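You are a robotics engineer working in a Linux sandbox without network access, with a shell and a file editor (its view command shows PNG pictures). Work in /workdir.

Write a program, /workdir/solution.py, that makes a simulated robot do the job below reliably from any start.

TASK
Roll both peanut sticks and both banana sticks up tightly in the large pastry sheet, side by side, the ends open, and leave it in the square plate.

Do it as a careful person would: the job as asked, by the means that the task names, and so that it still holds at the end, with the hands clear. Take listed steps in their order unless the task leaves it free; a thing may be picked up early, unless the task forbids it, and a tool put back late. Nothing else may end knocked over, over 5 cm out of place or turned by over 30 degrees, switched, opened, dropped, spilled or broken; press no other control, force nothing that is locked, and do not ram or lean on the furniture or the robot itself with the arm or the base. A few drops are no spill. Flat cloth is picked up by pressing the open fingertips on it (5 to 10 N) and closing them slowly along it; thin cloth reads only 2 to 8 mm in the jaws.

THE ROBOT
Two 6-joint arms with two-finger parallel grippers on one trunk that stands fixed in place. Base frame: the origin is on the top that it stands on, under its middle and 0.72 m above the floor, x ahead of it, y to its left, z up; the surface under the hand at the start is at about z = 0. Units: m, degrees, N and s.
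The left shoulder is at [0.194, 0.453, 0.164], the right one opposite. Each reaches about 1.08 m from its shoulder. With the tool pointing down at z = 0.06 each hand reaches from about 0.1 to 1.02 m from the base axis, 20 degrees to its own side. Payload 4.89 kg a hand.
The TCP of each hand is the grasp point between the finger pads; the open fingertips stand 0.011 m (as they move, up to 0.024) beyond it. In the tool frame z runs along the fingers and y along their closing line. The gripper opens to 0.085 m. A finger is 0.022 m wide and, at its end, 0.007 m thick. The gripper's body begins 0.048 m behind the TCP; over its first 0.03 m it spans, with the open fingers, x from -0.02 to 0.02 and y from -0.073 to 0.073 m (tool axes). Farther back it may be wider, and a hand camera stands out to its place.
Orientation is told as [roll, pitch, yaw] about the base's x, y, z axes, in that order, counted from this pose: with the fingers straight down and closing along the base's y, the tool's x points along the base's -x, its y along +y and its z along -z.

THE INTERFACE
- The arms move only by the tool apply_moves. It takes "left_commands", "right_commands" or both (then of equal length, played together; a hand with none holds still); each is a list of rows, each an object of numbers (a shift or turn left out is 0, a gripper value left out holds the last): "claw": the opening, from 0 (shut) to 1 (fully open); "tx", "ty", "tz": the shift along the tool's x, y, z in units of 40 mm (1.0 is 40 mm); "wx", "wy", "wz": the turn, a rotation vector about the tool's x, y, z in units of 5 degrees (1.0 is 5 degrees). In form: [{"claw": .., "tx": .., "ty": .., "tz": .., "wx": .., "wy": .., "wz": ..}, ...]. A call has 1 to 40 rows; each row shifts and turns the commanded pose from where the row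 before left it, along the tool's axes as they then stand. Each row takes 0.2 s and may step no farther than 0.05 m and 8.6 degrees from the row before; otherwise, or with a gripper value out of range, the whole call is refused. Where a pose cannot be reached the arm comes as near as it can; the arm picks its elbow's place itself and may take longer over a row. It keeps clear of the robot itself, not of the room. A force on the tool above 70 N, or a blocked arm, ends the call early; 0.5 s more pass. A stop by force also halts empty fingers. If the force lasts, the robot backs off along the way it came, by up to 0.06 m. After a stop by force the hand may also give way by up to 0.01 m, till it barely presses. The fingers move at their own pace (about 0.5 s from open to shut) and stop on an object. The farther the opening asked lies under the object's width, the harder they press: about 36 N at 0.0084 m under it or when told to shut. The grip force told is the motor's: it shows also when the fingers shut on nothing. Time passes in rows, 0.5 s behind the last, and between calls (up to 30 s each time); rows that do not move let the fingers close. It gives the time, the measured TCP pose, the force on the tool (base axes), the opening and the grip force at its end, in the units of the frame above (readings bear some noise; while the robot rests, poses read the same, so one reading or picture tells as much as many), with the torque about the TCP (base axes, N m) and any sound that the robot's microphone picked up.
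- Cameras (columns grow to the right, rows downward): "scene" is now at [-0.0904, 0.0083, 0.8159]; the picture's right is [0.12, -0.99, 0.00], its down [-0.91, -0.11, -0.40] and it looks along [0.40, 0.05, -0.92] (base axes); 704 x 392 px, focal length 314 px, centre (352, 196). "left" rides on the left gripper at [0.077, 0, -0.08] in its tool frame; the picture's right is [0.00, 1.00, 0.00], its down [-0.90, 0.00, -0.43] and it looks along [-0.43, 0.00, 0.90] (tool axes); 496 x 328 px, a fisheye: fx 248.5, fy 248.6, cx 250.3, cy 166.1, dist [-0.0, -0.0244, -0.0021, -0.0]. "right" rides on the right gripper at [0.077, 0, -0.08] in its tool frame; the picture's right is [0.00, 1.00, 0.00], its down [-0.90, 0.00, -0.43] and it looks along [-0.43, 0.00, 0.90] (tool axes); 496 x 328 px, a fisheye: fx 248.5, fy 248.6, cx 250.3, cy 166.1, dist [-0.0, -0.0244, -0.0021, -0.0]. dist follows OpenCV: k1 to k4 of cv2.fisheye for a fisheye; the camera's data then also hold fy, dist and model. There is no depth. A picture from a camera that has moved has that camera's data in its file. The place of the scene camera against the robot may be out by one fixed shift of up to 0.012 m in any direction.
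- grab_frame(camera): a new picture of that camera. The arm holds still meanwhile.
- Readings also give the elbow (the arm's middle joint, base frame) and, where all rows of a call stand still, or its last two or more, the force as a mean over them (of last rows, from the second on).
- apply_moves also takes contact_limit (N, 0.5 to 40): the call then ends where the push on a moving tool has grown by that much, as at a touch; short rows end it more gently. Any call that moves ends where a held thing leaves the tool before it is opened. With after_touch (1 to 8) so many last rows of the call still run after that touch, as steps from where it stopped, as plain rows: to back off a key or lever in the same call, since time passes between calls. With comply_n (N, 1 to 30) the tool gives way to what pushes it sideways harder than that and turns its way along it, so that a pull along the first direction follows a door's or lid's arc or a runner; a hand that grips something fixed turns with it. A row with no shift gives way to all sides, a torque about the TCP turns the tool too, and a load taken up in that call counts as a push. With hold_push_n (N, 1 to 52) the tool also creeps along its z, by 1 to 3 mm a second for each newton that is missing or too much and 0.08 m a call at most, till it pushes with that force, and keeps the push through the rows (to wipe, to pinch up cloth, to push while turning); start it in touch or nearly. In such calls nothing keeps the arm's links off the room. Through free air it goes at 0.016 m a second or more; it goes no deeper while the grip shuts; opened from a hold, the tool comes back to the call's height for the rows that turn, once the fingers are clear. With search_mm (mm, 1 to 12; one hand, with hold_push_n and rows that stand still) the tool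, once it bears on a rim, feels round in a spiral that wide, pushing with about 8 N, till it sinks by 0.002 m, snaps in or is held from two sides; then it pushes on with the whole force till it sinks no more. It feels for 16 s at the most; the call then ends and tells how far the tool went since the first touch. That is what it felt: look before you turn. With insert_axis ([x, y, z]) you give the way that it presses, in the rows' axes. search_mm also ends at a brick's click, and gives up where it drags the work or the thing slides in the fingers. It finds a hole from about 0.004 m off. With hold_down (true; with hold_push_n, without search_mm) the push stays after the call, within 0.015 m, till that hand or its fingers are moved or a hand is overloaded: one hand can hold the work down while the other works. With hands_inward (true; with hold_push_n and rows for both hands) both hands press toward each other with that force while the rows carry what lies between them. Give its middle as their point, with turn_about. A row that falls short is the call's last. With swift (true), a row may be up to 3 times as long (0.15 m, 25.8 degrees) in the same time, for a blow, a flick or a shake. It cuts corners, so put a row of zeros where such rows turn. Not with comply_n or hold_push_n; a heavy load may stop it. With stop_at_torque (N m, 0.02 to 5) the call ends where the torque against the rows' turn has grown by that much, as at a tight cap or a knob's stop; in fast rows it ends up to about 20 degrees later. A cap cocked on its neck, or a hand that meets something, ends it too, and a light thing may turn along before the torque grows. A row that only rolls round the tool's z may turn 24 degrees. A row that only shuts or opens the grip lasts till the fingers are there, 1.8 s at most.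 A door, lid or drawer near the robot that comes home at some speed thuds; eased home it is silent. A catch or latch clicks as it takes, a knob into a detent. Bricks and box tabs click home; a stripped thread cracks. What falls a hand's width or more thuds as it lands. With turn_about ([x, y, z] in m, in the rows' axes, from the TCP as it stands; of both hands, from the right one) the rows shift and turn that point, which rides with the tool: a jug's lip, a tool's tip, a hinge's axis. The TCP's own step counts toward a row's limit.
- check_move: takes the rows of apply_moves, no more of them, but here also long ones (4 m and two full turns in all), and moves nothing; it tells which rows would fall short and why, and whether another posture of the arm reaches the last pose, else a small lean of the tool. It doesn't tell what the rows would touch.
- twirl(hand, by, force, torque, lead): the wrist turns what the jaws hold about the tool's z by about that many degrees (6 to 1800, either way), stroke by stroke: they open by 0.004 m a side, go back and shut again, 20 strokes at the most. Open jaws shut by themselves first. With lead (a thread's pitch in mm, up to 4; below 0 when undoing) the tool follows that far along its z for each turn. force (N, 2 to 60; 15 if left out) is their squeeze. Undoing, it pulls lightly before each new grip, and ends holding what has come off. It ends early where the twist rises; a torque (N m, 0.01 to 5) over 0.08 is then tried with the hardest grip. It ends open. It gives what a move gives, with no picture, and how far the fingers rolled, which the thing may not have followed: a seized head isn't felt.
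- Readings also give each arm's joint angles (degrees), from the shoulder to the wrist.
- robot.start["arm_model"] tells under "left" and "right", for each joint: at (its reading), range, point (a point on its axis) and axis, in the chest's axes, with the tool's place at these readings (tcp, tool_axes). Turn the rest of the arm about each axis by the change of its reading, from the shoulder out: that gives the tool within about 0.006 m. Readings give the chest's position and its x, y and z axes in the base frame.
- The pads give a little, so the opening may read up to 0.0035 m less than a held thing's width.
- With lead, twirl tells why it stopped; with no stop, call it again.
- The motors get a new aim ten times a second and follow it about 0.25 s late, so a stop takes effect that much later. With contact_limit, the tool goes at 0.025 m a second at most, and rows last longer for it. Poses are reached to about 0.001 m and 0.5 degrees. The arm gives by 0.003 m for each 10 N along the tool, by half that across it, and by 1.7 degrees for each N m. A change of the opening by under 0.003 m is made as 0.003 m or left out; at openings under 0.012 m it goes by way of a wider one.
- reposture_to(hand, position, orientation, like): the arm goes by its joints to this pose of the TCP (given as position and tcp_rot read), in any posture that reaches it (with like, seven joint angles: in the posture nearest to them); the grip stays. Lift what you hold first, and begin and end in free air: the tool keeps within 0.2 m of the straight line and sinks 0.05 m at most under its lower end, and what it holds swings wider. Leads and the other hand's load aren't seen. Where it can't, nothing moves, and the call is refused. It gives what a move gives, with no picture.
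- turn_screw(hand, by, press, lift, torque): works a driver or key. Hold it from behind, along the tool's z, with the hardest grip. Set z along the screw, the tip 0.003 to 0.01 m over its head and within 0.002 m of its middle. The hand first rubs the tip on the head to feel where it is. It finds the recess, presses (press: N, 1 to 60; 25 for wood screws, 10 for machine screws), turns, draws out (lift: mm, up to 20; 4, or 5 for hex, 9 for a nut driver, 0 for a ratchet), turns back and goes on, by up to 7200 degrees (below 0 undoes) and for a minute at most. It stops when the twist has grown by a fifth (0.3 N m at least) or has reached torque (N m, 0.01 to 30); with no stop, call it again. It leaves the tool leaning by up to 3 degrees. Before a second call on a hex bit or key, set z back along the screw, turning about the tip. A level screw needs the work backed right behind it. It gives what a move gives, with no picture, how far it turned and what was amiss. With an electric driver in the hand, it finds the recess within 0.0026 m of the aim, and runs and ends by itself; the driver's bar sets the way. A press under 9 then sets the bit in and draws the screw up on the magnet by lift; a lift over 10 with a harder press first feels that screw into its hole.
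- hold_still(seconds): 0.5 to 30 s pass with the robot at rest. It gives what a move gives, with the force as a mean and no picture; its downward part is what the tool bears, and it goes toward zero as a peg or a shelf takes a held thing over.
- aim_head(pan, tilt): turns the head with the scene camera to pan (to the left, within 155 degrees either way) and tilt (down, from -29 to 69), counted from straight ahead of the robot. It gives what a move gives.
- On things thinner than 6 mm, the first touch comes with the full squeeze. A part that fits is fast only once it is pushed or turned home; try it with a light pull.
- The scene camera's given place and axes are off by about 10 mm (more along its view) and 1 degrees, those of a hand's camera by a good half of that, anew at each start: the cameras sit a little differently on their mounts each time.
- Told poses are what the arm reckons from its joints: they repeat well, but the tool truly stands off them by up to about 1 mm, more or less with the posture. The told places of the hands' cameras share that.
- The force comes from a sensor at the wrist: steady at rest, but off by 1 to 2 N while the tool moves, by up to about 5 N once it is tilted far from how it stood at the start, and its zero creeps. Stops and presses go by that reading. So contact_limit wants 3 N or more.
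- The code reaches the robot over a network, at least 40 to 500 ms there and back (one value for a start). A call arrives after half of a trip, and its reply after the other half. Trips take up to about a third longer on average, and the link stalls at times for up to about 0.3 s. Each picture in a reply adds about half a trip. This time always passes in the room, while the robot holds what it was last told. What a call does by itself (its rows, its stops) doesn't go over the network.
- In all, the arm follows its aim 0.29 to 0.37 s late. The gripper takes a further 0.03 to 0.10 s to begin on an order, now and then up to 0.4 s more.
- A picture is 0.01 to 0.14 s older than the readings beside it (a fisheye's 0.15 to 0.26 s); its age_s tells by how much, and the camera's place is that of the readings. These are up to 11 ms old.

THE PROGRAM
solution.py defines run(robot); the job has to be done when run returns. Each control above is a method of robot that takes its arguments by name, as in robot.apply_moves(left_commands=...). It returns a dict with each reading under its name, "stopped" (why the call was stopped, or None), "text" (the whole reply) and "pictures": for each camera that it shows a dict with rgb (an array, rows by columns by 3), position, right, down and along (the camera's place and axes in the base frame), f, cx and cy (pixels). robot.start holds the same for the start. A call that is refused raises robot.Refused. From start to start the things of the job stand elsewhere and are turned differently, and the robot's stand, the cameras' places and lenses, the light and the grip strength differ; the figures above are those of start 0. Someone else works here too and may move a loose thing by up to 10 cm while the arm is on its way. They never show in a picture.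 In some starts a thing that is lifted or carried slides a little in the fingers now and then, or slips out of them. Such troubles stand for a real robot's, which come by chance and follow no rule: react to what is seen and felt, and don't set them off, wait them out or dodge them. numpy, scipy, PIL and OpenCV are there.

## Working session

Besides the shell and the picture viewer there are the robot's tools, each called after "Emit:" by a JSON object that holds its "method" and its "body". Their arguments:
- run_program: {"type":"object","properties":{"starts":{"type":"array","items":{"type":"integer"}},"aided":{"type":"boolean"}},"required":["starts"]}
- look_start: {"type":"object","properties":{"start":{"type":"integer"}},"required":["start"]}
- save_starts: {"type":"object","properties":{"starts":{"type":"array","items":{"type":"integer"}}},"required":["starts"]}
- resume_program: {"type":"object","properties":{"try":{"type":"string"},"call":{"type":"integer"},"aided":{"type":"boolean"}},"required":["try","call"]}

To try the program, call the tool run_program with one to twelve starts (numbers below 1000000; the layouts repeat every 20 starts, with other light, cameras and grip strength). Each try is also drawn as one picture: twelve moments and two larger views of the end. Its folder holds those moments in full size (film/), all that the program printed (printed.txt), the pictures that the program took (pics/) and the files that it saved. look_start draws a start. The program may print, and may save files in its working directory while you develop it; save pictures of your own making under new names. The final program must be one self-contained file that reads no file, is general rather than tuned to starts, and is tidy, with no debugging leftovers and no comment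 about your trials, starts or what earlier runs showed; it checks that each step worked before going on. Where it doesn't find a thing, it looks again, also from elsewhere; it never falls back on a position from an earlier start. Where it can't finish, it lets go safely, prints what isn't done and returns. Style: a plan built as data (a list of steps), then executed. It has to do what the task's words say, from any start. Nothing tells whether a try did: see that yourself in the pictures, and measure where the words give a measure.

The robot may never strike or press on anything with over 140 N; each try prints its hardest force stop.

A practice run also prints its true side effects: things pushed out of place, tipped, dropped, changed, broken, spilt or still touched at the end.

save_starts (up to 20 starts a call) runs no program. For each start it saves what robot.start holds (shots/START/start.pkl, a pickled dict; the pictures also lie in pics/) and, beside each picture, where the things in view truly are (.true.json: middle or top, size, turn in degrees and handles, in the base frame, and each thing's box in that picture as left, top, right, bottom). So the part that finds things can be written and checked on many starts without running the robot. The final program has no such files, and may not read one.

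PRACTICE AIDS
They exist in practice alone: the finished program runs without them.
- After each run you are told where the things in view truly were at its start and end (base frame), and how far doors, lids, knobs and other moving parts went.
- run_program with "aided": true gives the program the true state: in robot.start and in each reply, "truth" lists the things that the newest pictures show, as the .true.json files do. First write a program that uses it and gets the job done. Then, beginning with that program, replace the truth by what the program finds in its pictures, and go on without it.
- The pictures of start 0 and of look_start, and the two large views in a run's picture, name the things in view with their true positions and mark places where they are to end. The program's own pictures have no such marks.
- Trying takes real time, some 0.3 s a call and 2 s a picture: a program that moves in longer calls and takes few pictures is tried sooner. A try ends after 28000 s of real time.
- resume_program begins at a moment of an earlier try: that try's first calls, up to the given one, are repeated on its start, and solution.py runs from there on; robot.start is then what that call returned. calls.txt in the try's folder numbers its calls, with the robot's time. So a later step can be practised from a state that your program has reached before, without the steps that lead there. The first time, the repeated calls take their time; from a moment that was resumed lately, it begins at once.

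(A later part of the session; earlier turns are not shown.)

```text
truly, at the end (base frame, m): plate top [0.43, -0.251, 0.004], turned 90.0 degrees; large pastry sheet middle [0.22, -0.048, 0.009], its own corners [[0.167, -0.152, 0.005], [0.291, -0.141, 0.009], [0.274, 0.056, 0.008], [0.149, 0.046, 0.008]], 100% lying open; peanut stick middle [0.22, -0.059, 0.017], turned 5.0 degrees; peanut stick middle [0.222, -0.075, 0.017], turned 5.0 degrees; banana stick middle [0.22, -0.059, 0.033], turned 5.0 degrees; banana stick middle [0.222, -0.075, 0.033], turned 5.0 degrees; rolling board middle [0.221, -0.03, 0.004], turned -90.0 degrees; pastry wrapper middle [0.416, -0.047, 0.009], its own corners [[0.444, -0.064, 0.015], [0.437, -0.025, 0.008], [0.389, -0.031, 0.005], [0.393, -0.069, 0.01]], 100% lying open; pastry wrapper middle [0.412, -0.036, 0.01], its own corners [[0.441, -0.046, 0.012], [0.425, -0.01, 0.008], [0.386, -0.023, 0.006], [0.403, -0.066, 0.01]], 100% lying open; wide bowl middle [0.412, -0.027, 0.041], turned 90.0 degrees; pastry wrapper middle [0.425, -0.051, 0.008], its own corners [[0.449, -0.067, 0.019], [0.451, -0.029, 0.006], [0.395, -0.035, 0.005], [0.404, -0.072, 0.01]], 100% lying open; pastry wrapper middle [0.419, -0.034, 0.01], its own corners [[0.455, -0.038, 0.014], [0.427, -0.003, 0.006], [0.385, -0.029, 0.006], [0.407, -0.066, 0.01]], 100% lying open; square plate middle [0.43, -0.251, 0.018], turned 90.0 degrees; pastry wrapper middle [0.433, -0.04, 0.011], its own corners [[0.46, -0.059, 0.022], [0.446, -0.015, 0.009], [0.405, -0.023, 0.008], [0.416, -0.061, 0.01]], 100% lying open; pastry wrapper middle [0.43, -0.034, 0.009], its own corners [[0.464, -0.052, 0.023], [0.443, -0.009, 0.008], [0.398, -0.016, 0.006], [0.412, -0.058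, 0.008]], 100% lying open; pastry wrapper middle [0.434, -0.027, 0.008], its own corners [[0.467, -0.043, 0.022], [0.449, -0.004, 0.011], [0.402, -0.012, 0.006], [0.414, -0.051, 0.008]], 100% lying open
[('p', 220, -59, 17, 5.0, 0), ('p', 222, -75, 17, 5.0, 0), ('b', 193, 162, 12, 0.0, 0), ('b', 193, 121, 12, 0.0, 0)]
[25] gather left rows=14 t=44.4 real=6.4 p=[0.1933 0.1413 0.0327] err=[-0.5 -0.2  0.5] rot=[0.3, 19.7, 0.0] F=[-2.3, 1.0, -1.7] T=[-0.12, -0.22, 0.05] w=0.0313 gf=4.1 
[26] carry left rows=10 t=47.5 real=7.0 p=[ 0.2211 -0.0664  0.0881] err=[-1.3 -0.2 -0.6] rot=[0.2, 19.7, 4.8] F=[-1.9, 0.4, -1.3] T=[-0.05, -0.18, 0.0] w=0.0313 gf=3.3 
[28] place left rows=12 t=51.3 real=5.7 p=[ 0.2225 -0.0662  0.1026] err=[ 0.4  0.1 -0.3] rot=[0.1, 20.1, 5.2] F=[-1.8, 0.4, -1.2] T=[-0.02, -0.15, 0.04] w=0.038 gf=0.0 
[29]  left rows=3 t=52.7 real=1.9 p=[ 0.222  -0.0668  0.13  ] err=[ 0.4 -0.5  0. ] rot=[0.0, 0.3, 5.2] F=[-0.6, 0.1, -0.8] T=[0.02, -0.07, -0.02] w=0.0853 gf=0.0 
    sheet [[0, 63, 3], [0, -63, 7], [197, -63, 8], [197, 63, 8]] top 0.009 open 1.0
     [('p', 87, 1, 16, 5.0, 1), ('p', 71, 0, 16, 5.0, 1), ('b', 87, 1, 33, 5.0, 1), ('b', 71, 0, 33, 5.0, 1)]
CHECK obs right hand would fall short: row 3 (row 3: the arm would meet the robot's body; short by 0.028 m and 0.0 degrees; no clear posture reaches the last pose from here; it does with the tool turned by [-11.0, -6.0, -9.0] degrees about the base axes)
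CHECK obs right hand would fall short: row 3 (row 3: the arm would meet the robot's body; short by 0.115 m and 0.0 degrees; another posture of the arm reaches the last pose)
CHECK obs right hand would fall short: row 2, 3 (row 2: the arm would meet the robot's body; short by 0.052 m and 12.0 degrees; no clear posture reaches the last pose from here; it does with the tool turned by [-12.0, 9.0, 0.0] degrees about the base axes)
[34] square left rows=10 t=56.9 real=18.0 p=[ 0.2217 -0.0668  0.0344] err=[ 0.1 -0.5 -0.6] rot=[0.0, 0.1, 5.1] F=[-0.8, -0.2, -1.4] T=[0.03, -0.12, 0.02] w=0.0328 gf=1.1 
[35] leave left rows=6 t=58.9 real=9.3 p=[ 0.2217 -0.0656  0.083 ] err=[0.1 0.7 0.3] rot=[0.0, 0.1, 5.1] F=[-0.8, 0.1, -0.5] T=[0.01, -0.07, -0.01] w=0.0397 gf=0.1 
[36] to edge left rows=7 t=61.2 real=3.6 p=[ 0.2292 -0.1489  0.0349] err=[0.4 0.1 0.3] rot=[19.9, 0.1, 5.0] F=[-0.5, 0.9, -0.7] T=[-0.07, -0.05, 0.02] w=0.0225 gf=0.0 
SHORT: ['left hand out of reach, approached as far as the arm can: row 7 (row 7: the arm would meet the other arm; short by 0.004 m and 4.0 degrees)']
[37] scoop left rows=14 t=63.4 real=16.4 p=[ 0.2284 -0.1428  0.0329] err=[-0.3  5.2 -3.1] rot=[23.4, 0.0, 5.0] F=[-0.4, 1.0, -0.8] T=[-0.06, 0.0, 0.0] w=0.0225 gf=0.0 
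HALT scoop

start 15: the program ran to its end; ended at 61 s after 37 calls; force stops 0; side effects: big wrapper is still touched; picture: runs/024_start15/film.png
truly, at the start (base frame, m): plate top [0.48, -0.201, 0.004], turned 90.0 degrees; large pastry sheet middle [0.235, -0.013, 0.008], its own corners [[0.158, 0.075, 0.008], [0.122, -0.045, 0.008], [0.312, -0.102, 0.008], [0.348, 0.018, 0.008]], 100% lying open; peanut stick middle [0.243, 0.294, 0.012], turned 0.0 degrees; peanut stick middle [0.243, 0.253, 0.012], turned 0.0 degrees; banana stick middle [0.243, 0.212, 0.012], turned 0.0 degrees; banana stick middle [0.243, 0.171, 0.012], turned 0.0 degrees; wide bowl middle [0.462, 0.023, 0.041], turned 90.0 degrees; peanut middle [0.43, 0.148, 0.023], turned 103.0 degrees; peanut middle [0.444, 0.139, 0.021], turned -14.0 degrees; pastry wrapper middle [0.462, 0.014, 0.01], its own corners [[0.491, 0.004, 0.012], [0.475, 0.04, 0.008], [0.436, 0.027, 0.006], [0.453, -0.016, 0.01]], 100% lying open; pastry brush middle [0.245, 0.44, 0.006], turned -94.0 degrees; pastry wrapper middle [0.469, 0.016, 0.01], its own corners [[0.505, 0.012, 0.014], [0.477, 0.047, 0.006], [0.435, 0.021, 0.006], [0.457, -0.016, 0.01]], 100% lying open; peanut middle [0.431, 0.158, 0.023], turned 95.0 degrees; peanut middle [0.463, 0.134, 0.02], turned 14.0 degrees; peanut middle [0.449, 0.153, 0.023], turned -28.0 degrees; pastry wrapper middle [0.466, 0.003, 0.009], its own corners [[0.494, -0.014, 0.015], [0.487, 0.025, 0.008], [0.439, 0.019, 0.005], [0.443, -0.019, 0.01]], 100% lying open
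truly, at the end (base frame, m): plate top [0.48, -0.201, 0.004], turned 90.0 degrees; large pastry sheet middle [0.23, -0.03, 0.009], its own corners [[0.142, -0.107, 0.007], [0.26, -0.143, 0.009], [0.319, 0.046, 0.008], [0.199, 0.083, 0.008]], 100% lying open; peanut stick middle [0.226, -0.044, 0.017], turned -17.0 degrees; peanut stick middle [0.22, -0.059, 0.017], turned -17.0 degrees; banana stick middle [0.225, -0.044, 0.033], turned -17.0 degrees; banana stick middle [0.219, -0.059, 0.033], turned -17.0 degrees; rolling board middle [0.235, -0.013, 0.004], turned -107.0 degrees; square plate middle [0.48, -0.201, 0.018], turned 90.0 degrees; wide bowl middle [0.462, 0.023, 0.041], turned 90.0 degrees; peanut roll middle [0.514, -0.165, 0.009], turned 123.0 degrees; pastry wrapper middle [0.484, 0.023, 0.008], its own corners [[0.517, 0.007, 0.022], [0.499, 0.046, 0.011], [0.452, 0.038, 0.006], [0.464, -0.001, 0.008]], 100% lying open; peanut roll middle [0.521, -0.154, 0.009], turned 123.0 degrees; peanut roll middle [0.53, -0.147, 0.009], turned 123.0 degrees; peanut roll middle [0.538, -0.141, 0.011], turned 126.0 degrees; filling tray middle [0.243, 0.232, 0.006], turned -90.0 degrees; ribbed bowl middle [0.47, 0.179, 0.041], turned 90.0 degrees
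[0, 63, 6], [0, -63, 5], [198, -63, 8], [198, 63, 8]] top 0.009 open 1.0
     [('p', 84, 1, 17, -18.0, 0), ('p', 68, 1, 17, -18.0, 0), ('b', 334, 59, 12, 0.0, 0), ('b', 295, 47, 12, 0.0, 0)]
CHECK lean 20 ok
[23] over left rows=7 t=36.2 real=2.1 p=[0.2397 0.1916 0.0833] err=[ 0.4  0.1 -0.4] rot=[-0.1, 19.8, -0.1] F=[0.5, -0.5, 0.6] T=[0.07, 0.04, -0.02] w=0.0847 gf=0.0 
    sheet [[141, -106, 6], [261, -143, 5], [319, 46, 8], [199, 83, 8]] top 0.009 open 1.0
     [('p', 225, -44, 17, -18.0, 0), ('p', 220, -59, 17, -18.0, 0), ('b', 243, 212, 12, 0.0, 0), ('b', 243, 171, 12, 0.0, 0)]
[25] gather left rows=14 t=39.9 real=5.4 p=[0.2442 0.1915 0.0318] err=[ 0.4  0.  -0.4] rot=[0.1, 20.0, -0.1] F=[0.0, -0.5, 0.6] T=[0.05, -0.04, -0.02] w=0.0312 gf=5.2 
[26] carry left rows=11 t=43.0 real=7.2 p=[ 0.2238 -0.0521  0.0883] err=[-0.2 -0.  -0.4] rot=[0.0, 20.0, -17.0] F=[1.0, 0.0, 0.7] T=[-0.03, 0.1, 0.02] w=0.0312 gf=5.1 
[28] place left rows=12 t=46.3 real=5.7 p=[ 0.2235 -0.0521  0.1026] err=[-0.3 -0.1 -0.3] rot=[-0.1, 20.1, -17.0] F=[0.3, 0.2, 0.8] T=[-0.03, 0.02, 0.01] w=0.0379 gf=0.1 
[29]  left rows=3 t=47.6 real=1.7 p=[ 0.2238 -0.0516  0.1297] err=[ 0.5  0.2 -0.3] rot=[-0.2, -0.1, -17.0] F=[0.0, 0.7, -0.5] T=[-0.11, 0.0, 0.0] w=0.0847 gf=0.0 
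    sheet [[0, 63, 6], [0, -63, 5], [198, -63, 8], [198, 63, 8]] top 0.009 open 1.0
     [('p', 84, 1, 16, -18.0, 1), ('p', 67, 1, 16, -18.0, 1), ('b', 84, 2, 33, -17.0, 1), ('b', 67, 1, 33, -17.0, 1)]
CHECK obs ok
[32] observer right rows=20 t=52.4 real=4.8 p=[ 0.1042 -0.0909  0.0501] err=[0.2 0.2 0.1] rot=[0.0, -36.0, 27.9] F=[-3.1, 1.1, -2.6] T=[-0.01, -0.51, -0.12] w=0.0852 gf=0.2 
[33] square left rows=10 t=55.5 real=15.5 p=[ 0.2231 -0.0517  0.0346] err=[-0.2  0.1 -0.4] rot=[-0.2, -0.1, -17.0] F=[0.5, 0.3, -0.7] T=[-0.06, 0.06, 0.01] w=0.0329 gf=1.2 
[34] leave left rows=6 t=57.4 real=5.8 p=[ 0.2231 -0.0515  0.0819] err=[-0.2  0.3 -0.8] rot=[-0.2, -0.1, -17.0] F=[0.0, 0.4, -0.4] T=[-0.06, -0.02, 0.0] w=0.0396 gf=0.2 
[35] to edge left rows=6 t=59.3 real=3.0 p=[ 0.2002 -0.1273  0.0345] err=[ 0.1  0.  -0.1] rot=[20.1, 0.1, -17.0] F=[-0.5, 0.7, 0.2] T=[-0.11, -0.05, -0.02] w=0.0216 gf=0.2 
SHORT: ['left hand out of reach, approached as far as the arm can: row 7 (row 7: the arm would meet the other arm; short by 0.004 m and 4.0 degrees)']
[36] scoop left rows=14 t=61.3 real=15.1 p=[ 0.2023 -0.1218  0.0335] err=[ 1.9  4.6 -2.5] rot=[23.3, -0.1, -17.0] F=[-0.2, 0.8, -0.6] T=[-0.09, -0.02, -0.03] w=0.0216 gf=0.0 
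HALT scoop
```

```bash
cd /workdir; ls runs | tail -12
```

```text
024_start0
024_start1
024_start10
024_start11
024_start13
024_start15
024_start2
024_start4
024_start5
024_start6
024_start8
024_start9
```

```bash
cd /workdir; cat dev/lib.py; cat dev/log.sh; cat dev/side.py
```

```text
import time, json, pickle
import numpy as np
import cv2
from scipy.spatial.transform import Rotation as Rot

R0 = np.diag([-1.0, 1.0, -1.0])
UP = np.array([0, 0, 1.0])

def rpy(r=0, p=0, y=0):
    return Rot.from_euler('xyz', [r, p, y], degrees=True).as_matrix() @ R0

def rot(axis, deg):
    a = np.asarray(axis, float)
    return Rot.from_rotvec(a / np.linalg.norm(a) * np.radians(deg)).as_matrix()

def unit(v):
    v = np.asarray(v, float)
    return v / np.linalg.norm(v)

class Halt(Exception): pass

class Bot:
    def __init__(s, robot):
        s.r = robot
        s.last = robot.start
        s.cmd = {}
        s.truth = {}
        for h in ('left', 'right'):
            s.sync(h)
        s.n = 0
    def pose(s, h):
        return np.array(s.last[h + '_position'], float), rpy(*s.last[h + '_tcp_rot'])
    def sync(s, h):
        s.cmd[h] = s.pose(h)
    def rows(s, h, way, start=None):
        """way: list of dicts p,R,w,step,deg,n"""
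        p0, Ra = start or s.cmd[h]
        out = []
        for w in way:
            p1 = np.array(w.get('p', p0), float); Rb = w.get('R', Ra)
            rv = Rot.from_matrix(Ra.T @ Rb).as_rotvec()
            n = w.get('n') or max(1, int(np.ceil(max(np.linalg.norm(p1 - p0) / w.get('step', 0.04), np.degrees(np.linalg.norm(rv)) / w.get('deg', 8.0)) - 1e-6)))
            Rc = Ra
            for i in range(n):
                t = Rc.T @ (p1 - p0) / n / 0.04
                a = np.degrees(rv) / n / 5
                row = dict(tx=t[0], ty=t[1], tz=t[2], wx=a[0], wy=a[1], wz=a[2])
                if 'w' in w:
                    ww = w['w']
                    if 'w0' in w: ww = w['w0'] + (w['w'] - w['w0']) * (i + 1) / n
                    row['claw'] = min(1.0, max(0.0, ww / 0.085))
                out.append({k: float(v) for k, v in row.items()})
                Rc = Rc @ Rot.from_rotvec(rv / n).as_matrix()
            p0, Ra = p1, Rb
        return out, (p0, Ra)
    def go(s, h, way, tag='', **kw):
        if isinstance(way, dict): way = [way]
        rows, end = s.rows(h, way)
        t0 = time.time()
        for i in range(0, len(rows), 40):
            s.last = s.r.apply_moves(**{h + '_commands': rows[i:i + 40]}, **kw)
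            s.n += 1
            if s.last['stopped']: break
        if s.last['stopped'] or kw.get('hold_push_n') or kw.get('comply_n') or np.linalg.norm(s.last[h + '_contact_force']) < 2.5 and np.linalg.norm(s.pose(h)[0] - end[0]) > 0.0008: s.sync(h)
        else: s.cmd[h] = end
        p, R = s.pose(h)
        L = s.last
        if 'short' in L['text']:
            print('SHORT:', [l for l in L['text'].split('\n') if 'short' in l]); s.sync(h)
        print(f"[{s.n}] {tag} {h} rows={len(rows)} t={L['time_s']} real={time.time()-t0:.1f} p={np.round(p,4)} err={np.round((p-end[0])*1000,1)} rot={L[h+'_tcp_rot']} F={L[h+'_contact_force']} T={L[h+'_torque']} w={L[h+'_width']} gf={L[h+'_finger_force']} {L['stopped'] or ''}", flush=True)
        if 'short by' in L['text'] or 'its limit' in (L['stopped'] or '') or 'blocked' in (L['stopped'] or ''): raise Halt(tag)
        return s.last
    def go2(s, wl, wr, tag='', **kw):
        rl, el = s.rows('left', wl); rr, er = s.rows('right', wr)
        n = max(len(rl), len(rr))
        rl += [{'tx': 0.0}] * (n - len(rl)); rr += [{'tx': 0.0}] * (n - len(rr))
        t0 = time.time()
        for i in range(0, n, 40):
            s.last = s.r.apply_moves(left_commands=rl[i:i + 40], right_commands=rr[i:i + 40], **kw)
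            s.n += 1
            if s.last['stopped']: break
        L = s.last
        for h, e in (('left', el), ('right', er)):
            if s.last['stopped'] or kw.get('hold_push_n'): s.sync(h)
            else: s.cmd[h] = e
            p, R = s.pose(h)
            print(f"[{s.n}] {tag} {h} rows={n} t={L['time_s']} real={time.time()-t0:.1f} p={np.round(p,4)} err={np.round((p-e[0])*1000,1)} rot={L[h+'_tcp_rot']} F={L[h+'_contact_force']} w={L[h+'_width']} gf={L[h+'_finger_force']} stop={L['stopped']}", flush=True)
        if 'short by' in L['text'] or L['stopped']: raise Halt(L['text'])
        return s.last
    def check(s, h, way, start=None):
        rows, end = s.rows(h, [dict(w, n=1) for w in way])
        r = s.r.check_move(**{h + '_commands': rows}); s.n += 1
        return r
    def pic(s, cam, name=None):
        t0 = time.time()
        r = s.r.grab_frame(camera=cam); s.n += 1
        p = r['pictures'][cam]
        s.seen = r.get('truth')
        if name:
            cv2.imwrite(name + '.png', p['rgb'][:, :, ::-1])
            pickle.dump((p, s.seen), open(name + '.pkl', 'wb'))
        return p

def things(truth, name):
    if isinstance(truth, dict): truth = truth.get('things', truth)
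    return [t for t in truth if t['name'].endswith(name)]

def show(truth):
    if not truth: return
    for t in things(truth, 'stick') + things(truth, 'sheet'):
        print('    ', {k: v for k, v in t.items() if k not in ('box', 'size')})

def ext(w):
    return np.sqrt(0.0571 ** 2 - (w / 2 - 0.005) ** 2) - 0.0325

def tip(p, R, w, **kw):
    """waypoint with the middle between the fingertips' ends at p"""
    return dict(p=np.asarray(p, float) - R[:, 2] * ext(w), R=R, w=w, **kw)

def shut(p, R, w0, w1, n):
    return [tip(p, R, w0 + (w1 - w0) * (i + 1) / n, n=1) for i in range(n)]

def dirv(yaw):
    return np.array([np.cos(np.radians(yaw)), np.sin(np.radians(yaw)), 0.0])

def leaning(p, yaw, lean, w, **kw):
    """tool leaning along dirv(yaw); the fingers' low corners at p"""
    R = rot(UP, yaw) @ rot([0, 1, 0], lean) @ R0
    return tip(np.asarray(p) + dirv(yaw) * 0.003 + R[:, 0] * 0.011, R, w, **kw)

def side_view(b, c, lean=36):
    Rl = rot([1, 0, 0], -lean) @ rpy(0, 0, -90)
    b.go('left', [dict(p=c + [0.03, 0.17, 0.16], R=rpy(0, 0, -90), w=0.085), dict(p=c + [0.0, 0.135, 0.045], R=Rl)], 'side')

class Plane:
    """s along u from origin o, z height; tilt > 0 leans the body toward +s"""
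    def __init__(s, o, yaw, cam=90):
        s.o = np.array([o[0], o[1], 0.0]); s.u = dirv(yaw); s.v = dirv(yaw + 90); s.yaw = yaw; s.cam = cam
    def R(s, tilt):
        return rot(s.v, tilt) @ rpy(0, 0, s.yaw + s.cam)
    def P(s, a, z, y=0):
        return s.o + s.u * a + s.v * y + UP * z
    def at(s, a, z, tilt, w, finger=0, y=0, **kw):
        """mm; finger=+1: the pad's end of the finger on the +s side is at (a, z)"""
        across = rot(s.v, tilt) @ s.u
        return tip(s.P(a / 1e3, z / 1e3, y / 1e3) - finger * across * w / 2e3, s.R(tilt), w / 1e3, **kw)

def sheet_info(b, P=None):
    for t in things(b.seen or [], 'sheet'):
        C = np.array(t['own_corners'])
        if P: C = np.c_[(C - P.o) @ P.u, (C - P.o) @ P.v, C[:, 2]]
        print('    sheet', np.round(C * 1000).astype(int).tolist(), 'top', t['top_z'], 'open', t['lies_open'])
    o = []
    for t in things(b.seen or [], 'stick'):
        c = np.array(t['centre'])
        if P: c = np.array([(c - P.o) @ P.u, (c - P.o) @ P.v, c[2]])
        o.append((t['name'][0], *np.round(c * 1000).astype(int).tolist(), t['yaw'], t['tilt']))
    print('    ', o)

def observer(b, h, c, az, lean=36, dist=0.135, z=0.05):
    """camera on the far side of the tool from c, looking at c from azimuth az"""
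    d = dirv(az)
    R = rot(np.cross(UP, d), lean) @ rpy(0, 0, az + 180)
    p = np.array([c[0], c[1], 0]) + d * dist + UP * z
    return [dict(p=p + UP * 0.12 + d * 0.01, R=R, w=0.085), dict(p=p, R=R)]

def reach(b, h, way, tag=''):
    r = b.check(h, way)
    t = r['text']
    print('CHECK', tag, 'ok' if 'every row is in reach' in t else t[:600].replace('\n', ' | '), flush=True)
    return 'every row is in reach' in t

def scoop(P, w=22, e=0.0):
    pts = [(2, 2.4, -20, 3), (2.5, 6, -23, 1), (3.5, 10, -27, 1), (7, 14, -31, 1), (11, 16, -35, 1)]
    return [P.at(e + s, z, t, w, -1, n=n) for s, z, t, n in pts] + [P.at(e + 12, 16, -35, x, -1, n=1) for x in (16, 10, 5, 0, 0)]
#!/bin/bash
sed -E 's/ T=\[[^]]*\]//; s/ rows=[0-9]+//; s/ left//; s/; the commanded pose.*//' "$1"/printed.txt | cut -c1-${2:-210}
import sys, cv2, numpy as np, os
# side.py out cols x0 x1 y0 y1 scale files (pictures are turned upright)
out, cols = sys.argv[1], int(sys.argv[2]); x0,x1,y0,y1=map(int,sys.argv[3:7]); sc=float(sys.argv[7])
ims=[]
for f in sys.argv[8:]:
    im=cv2.imread(f)
    if im is None: continue
    im=im[::-1,::-1][y0:y1,x0:x1]
    im=cv2.resize(im,None,fx=sc,fy=sc,interpolation=cv2.INTER_CUBIC)
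    cv2.putText(im,os.path.basename(f)[:-4],(4,16),0,0.55,(0,255,255),2)
    ims.append(im)
while len(ims)%cols: ims.append(ims[0]*0)
cv2.imwrite(out,np.vstack([np.hstack(ims[i:i+cols]) for i in range(0,len(ims),cols)]))
```

```bash
cd /workdir; cat dev/g2.py; ls runs/024_start0 runs/024_start0/*
```

```text
def corners(b):
    return np.array(things(b.seen, 'sheet')[0]['own_corners'])

def hover(c, z, yaw, w=0.085, **kw):
    return dict(p=[c[0], c[1], z], R=rpy(0, 0, yaw), w=w, **kw)

def spin(y0, y1):
    n = int(np.ceil(abs(y1 - y0) / 90))
    return [dict(R=rpy(0, 0, y0 + (y1 - y0) * (i + 1) / n), deg=23) for i in range(n)]

def fold(b, P, e, a, last, look, tag, top=41, tilt_end=33):
    b.go('left', [P.at(e + 5, 70, -10, 22), P.at(e - 6, 30, -20, 22, -1), P.at(e - 5, 8, -20, 22, -1, step=0.02)], 'to edge')
    b.go('left', [P.at(e - 5, 2.3, -20, 22, -1, n=2)] + scoop(P, e=e), 'scoop')
    r = a - e - 11
    way = [P.at(a - r * np.cos(np.radians(t)), 9 + r * np.sin(np.radians(t)), -35 + (t - 7) * 0.45, 0, n=1) for t in (15, 27, 39, 51, 63, 75, 88)]
    r -= top - 11
    ts = np.linspace(0, last, 7)[1:]
    way += [P.at(a + r * np.sin(np.radians(t)), top + r * np.cos(np.radians(t)), 2 + t / last * (tilt_end - 2), 0, n=1) for t in ts]
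    b.go('left', way, 'arc')
    s0 = a + r * np.sin(np.radians(last)); z0 = top + r * np.cos(np.radians(last))
    b.go('left', [P.at(s0, z0, tilt_end, 7, 1, n=1), P.at(s0, z0, tilt_end, 14, 1, n=1), P.at(s0 - 8, z0 + 9, tilt_end / 2, 28, -1, n=3), P.at(s0 - 8, 62, 0, 40, -1, n=3)], 'open')
    look(tag + '2')

def run(robot):
    try: job(robot)
    except Halt as e: print('HALT', e)

def job(robot):
    b = Bot(robot)
    b.seen = robot.start['truth']
    C = corners(b); c = C.mean(0); d = C[3] - C[0]; psi = np.degrees(np.arctan2(d[1], d[0]))
    plate = np.array([t for t in b.seen if t['name'] == 'plate'][0]['top'])
    LAY = [(.181,.062),(.267,.051),(.248,0),(.25,.001),(.199,.058),(.249,.034),(.244,.005),(.184,.05),(.246,.063),(.235,-.003),(.25,.043),(.243,.052),(.269,.002),(.221,-.03),(.203,-.035),(.235,-.013),(.256,.012),(.249,.003),(.235,-.007),(.251,-.006)]
    lay = int(np.argmin(np.linalg.norm(np.array(LAY) - c[:2], axis=1)))
    a = {0: 70, 1: 54, 2: 56, 4: 76, 5: 58, 6: 72, 8: 74, 9: 66, 10: 52, 11: 68, 13: 64, 15: 60}.get(lay, 72)
    print('layout', lay, 'c', c, 'psi', psi, 'a', a)
    robot.aim_head(pan=60, tilt=60)
    p = b.pose('left')[0]
    way = []
    if p[1] > 0.72:
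        p = p + [0, 0.07 * (p[2] < 0.38), 0]; way.append(dict(p=p))
        p = np.r_[p[:2], 0.47]; way.append(dict(p=p))
    way += [dict(p=[0.42, 0.5, max(p[2], 0.26)]), dict(p=[0.38, 0.25, 0.26]), hover(c, 0.2, psi)]
    b.go2(way, [dict(p=[0.45, -0.3, 0.32]), dict(p=[0.40, -0.55, 0.32])])
    b.pic('left', 'v_cal0'); b.pic('scene', 'v_scene0')
    b.go('left', spin(psi, psi - 180)); b.pic('left', 'v_cal1')
    b.go('left', spin(psi - 180, psi - 93) + [dict(p=[c[0], c[1], 0.15])]); b.pic('left', 'v_cal2')
    # twist
    c1 = c - dirv(psi + 90) * 0.017
    Q = rot(UP, 90)[:2, :2]
    f = np.r_[np.linalg.solve(np.eye(2) - Q, c1[:2] - Q @ c[:2]), 0.008]
    R = rpy(0, 0, psi - 93); w = 0.05
    b.go('left', [tip(f + UP * 0.03, R, w), tip(f + UP * 0.006, R, w, step=0.03), tip(f - UP * 0.0005, R, w, step=0.003)], 'down')
    b.go('left', [dict(n=2)], 'press', hold_push_n=6)
    p, R = b.cmd['left']
    b.go('left', [dict(R=rot(UP, 96.5) @ R, n=12)], 'twist', hold_push_n=6)
    b.go('left', [tip(f + UP * 0.04, rpy(0, 0, psi), w, step=0.02), hover(c, 0.17, psi)], 'up')
    b.pic('left', 'v_twist'); sheet_info(b)
    C = corners(b)
    o = np.argsort(C[:, 1]); eA = C[o[:2]].mean(0); eB = C[o[2:]].mean(0)
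    u = unit((eB - eA) * [1, 1, 0]); th = np.degrees(np.arctan2(u[1], u[0]))
    edge = ((c - dirv(psi + 90) * 0.102) - eA) @ u * 1000
    print('th-psi', th - psi, 'overhang', edge)
    P = Plane(eA, th, cam=-90); yaw = th - 90
    # stack
    for k, kind in enumerate(('peanut stick', 'banana stick')):
        m = np.mean([t['centre'] for t in things(robot.start['truth'], kind)], 0); ys = things(robot.start['truth'], kind)[0]['yaw']
        for L in (20, 28, 36, 44):
            if reach(b, 'left', [leaning([m[0], m[1] + 0.005, 0.07], ys, L, 0.085), leaning([m[0], m[1] + 0.005, 0.006], ys, L, 0.085)], f'lean {L}'): break
        b.go('left', [leaning([m[0] + 0.03, m[1] - 0.05, 0.12], ys, L, 0.085), leaning([m[0], m[1], 0.07], ys, L, 0.085)], 'over')
        b.pic('left', f'v_tray{k}'); sheet_info(b)
        pair = things(b.seen, kind)
        m = np.mean([t['centre'] for t in pair], 0); m[2] = 0.0062; ys = (pair[0]['yaw'] + 90) % 180 - 90; g = (0.031, 0.030)[k]
        b.go('left', [leaning(m + [0, 0, 0.025], ys, L, 0.066), leaning(m, ys, L, 0.066, step=0.01)] + [leaning(m, ys, L, w, n=1) for w in np.linspace(0.062, 0.034, 7)] + [leaning(m, ys, L, g, n=3)], 'gather')
        q = P.P((a + 16) / 1e3, 0.0117 + 0.016 * k)
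        b.go('left', [leaning(m + [0, 0, 0.05], ys, L, g, step=0.015), leaning(q + [0, 0, 0.035], yaw, L, g)], 'carry')
        b.pic('left', f'v_carry{k}')
        b.go('left', [leaning(q, yaw, L, g, step=0.01), dict(n=1), leaning(q, yaw, L, 0.038, n=3), leaning(q + [0, 0, 0.05], yaw, L, 0.038, step=0.015)], 'place')
        b.go('left', hover(q, 0.13, yaw)); b.pic('left', f'v_stack{k}'); sheet_info(b, P)
    watch = False
    for az in (208, 220, 235):
        way = [dict(p=[0.3, -0.25, 0.25], R=rpy(0, 0, 20))] + observer(b, 'right', c - u * 0.01, az, dist=0.145)
        if reach(b, 'right', way, 'obs'):
            b.go('right', way, 'observer'); watch = True; break
    def look(n):
        if watch: b.pic('right', 's' + n); n == '21' and sheet_info(b, P)
    m = a + 16
    b.go('left', [P.at(m, 50, 0, 39), P.at(m, 11.5, 0, 39, step=0.01), dict(n=1), P.at(m, 11.5, 0, 35, n=1), P.at(m, 11.5, 0, 31.8, n=2)], 'square')
    b.go('left', [P.at(m, 11.5, 0, 39, n=2), P.at(m, 60, 0, 39, step=0.016)], 'leave')
    fold(b, P, 0, a, 68, look, '1')
    b.go('left', hover(P.P(m / 1e3, 0), 0.14, yaw)); b.pic('left', 'v_foldA'); sheet_info(b, P)
    # air turn
    g = 32.3
    b.go('left', [P.at(m - 2, 48, 0, 46), P.at(m - 2, 12, 0, 46, step=0.012), P.at(m - 0.5, 12, 0, 38, n=1), P.at(m - 0.5, 12, 0, g, n=3)], 'grip')
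    tail = 198 - a
    Z = tail + 25
    P2 = Plane(c - dirv(psi + 90) * 0.114, psi + 90, cam=90)
    b.go('left', [P.at(m + 1, 20, 0, g, n=1), P.at(m + 15, 60, 0, g, n=2), P.at(m + 15, Z, 0, g, n=3)] + spin(yaw, psi - 180) + [P2.at(-34, Z, 0, g, step=0.035)], 'lift')
    r = tail - 12
    way = [P2.at(-18 - 16 + r * np.cos(np.radians(t)), 5 + 7 * (1 - t / 90) + r * np.sin(np.radians(t)), 0, g, n=1) for t in (88, 78, 66, 54, 42, 30, 19, 10, 4)]
    m = tail - 17.5
    way += [P2.at(m - 12, 17, 0, g, n=1), P2.at(m - 4, 14, 0, g, n=1), P2.at(m, 12, 0, g, n=1)]
    b.go('left', way, 'lay')
    P = P2
    look('21')
    b.go('left', [P.at(m, 12, 0, 40, n=2), P.at(m, 60, 0, 40, step=0.016), hover(P.P(0.07, 0), 0.14, psi - 180)], 'release')
    b.pic('left', 'v_lay'); sheet_info(b, P); look('22')
    C = corners(b); e = min(((C[:2].mean(0) - P.o) @ P.u), ((C[2:].mean(0) - P.o) @ P.u)) * 1000
    print('tail end', e)
    fold(b, P, e, m - 16.5, 84, look, '3', top=42, tilt_end=22 if c[0] < 0.21 else 31)
    b.go('left', hover(P.P(m / 1e3, 0), 0.14, psi - 180)); b.pic('left', 'v_foldB'); sheet_info(b, P)
    if watch: b.go('right', [observer(b, 'right', c - u * 0.01, az, dist=0.145)[0], dict(p=[0.3, -0.25, 0.25], R=rpy(0, 0, 20)), dict(p=[0.40, -0.55, 0.32], R=rpy())], 'away')
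    g = 33.6
    b.go('left', [P.at(m + 5, 55, 0, 52), P.at(m + 5, 12, 0, 52, step=0.012), P.at(m + 3, 12, 0, 46, n=1), P.at(m + 0.5, 12, 0, 40, n=1), P.at(m + 0.5, 12, 0, g, n=3)], 'grip')
    D = Plane(plate - dirv(33) * 0.012, 213, cam=90)
    b.go('left', [P.at(m, 20, 0, g, n=1), P.at(m, 100, 0, g, n=3), dict(R=D.R(0), deg=23), D.at(0, 100, 0, g)], 'carry')
    b.pic('left', 'v_plate')
    b.go('left', [D.at(0, 25, 0, g), D.at(0, 7.5, 0, g, step=0.008)], 'down')
    b.go('left', [D.at(0, 7.5, 0, 42, n=2), D.at(0, 60, 0, 42, step=0.015), dict(p=D.P(0, 0.15), w=0.085)], 'release')
    b.pic('left', 'v_end'); sheet_info(b, D)
    way = observer(b, 'left', D.o, 123, lean=25, dist=0.13, z=0.11)[1:]
    if reach(b, 'left', way, 'obs'):
        b.go('left', way, 'observer'); b.pic('left', 's50'); sheet_info(b, D)
runs/024_start0/calls.txt
runs/024_start0/film.png
runs/024_start0/printed.txt
runs/024_start0/solution.py
runs/024_start0/v_cal0.pkl
runs/024_start0/v_cal0.png
runs/024_start0/v_cal1.pkl
runs/024_start0/v_cal1.png
runs/024_start0/v_cal2.pkl
runs/024_start0/v_cal2.png
runs/024_start0/v_carry0.pkl
runs/024_start0/v_carry0.png
runs/024_start0/v_carry1.pkl
runs/024_start0/v_carry1.png
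runs/024_start0/v_foldA.pkl
runs/024_start0/v_foldA.png
runs/024_start0/v_lay.pkl
runs/024_start0/v_lay.png
runs/024_start0/v_scene0.pkl
runs/024_start0/v_scene0.png
runs/024_start0/v_stack0.pkl
runs/024_start0/v_stack0.png
runs/024_start0/v_stack1.pkl
runs/024_start0/v_stack1.png
runs/024_start0/v_tray0.pkl
runs/024_start0/v_tray0.png
runs/024_start0/v_tray1.pkl
runs/024_start0/v_tray1.png
runs/024_start0/v_twist.pkl
runs/024_start0/v_twist.png

runs/024_start0:
calls.txt
film
film.png
pics
printed.txt
solution.py
v_cal0.pkl
v_cal0.png
v_cal1.pkl
v_cal1.png
v_cal2.pkl
v_cal2.png
v_carry0.pkl
v_carry0.png
v_carry1.pkl
v_carry1.png
v_foldA.pkl
v_foldA.png
v_lay.pkl
v_lay.png
v_scene0.pkl
v_scene0.png
v_stack0.pkl
v_stack0.png
v_stack1.pkl
v_stack1.png
v_tray0.pkl
v_tray0.png
v_tray1.pkl
v_tray1.png
v_twist.pkl
v_twist.png

runs/024_start0/film:
00_0s.png
01_7s.png
02_14s.png
03_20s.png
04_27s.png
05_42s.png
06_48s.png
07_61s.png
08_66s.png
09_75s.png
10_87s.png
11_90s.png

runs/024_start0/pics:
000_left.json
000_left.png
000_right.json
000_right.png
000_scene.json
000_scene.png
004_left.json
004_left.png
005_scene.json
005_scene.png
007_left.json
007_left.png
009_left.json
009_left.png
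016_left.json
016_left.png
021_left.json
021_left.png
025_left.json
025_left.png
029_left.json
029_left.png
032_left.json
032_left.png
036_left.json
036_left.png
040_left.json
040_left.png
054_left.json
054_left.png
061_left.json
061_left.png
```

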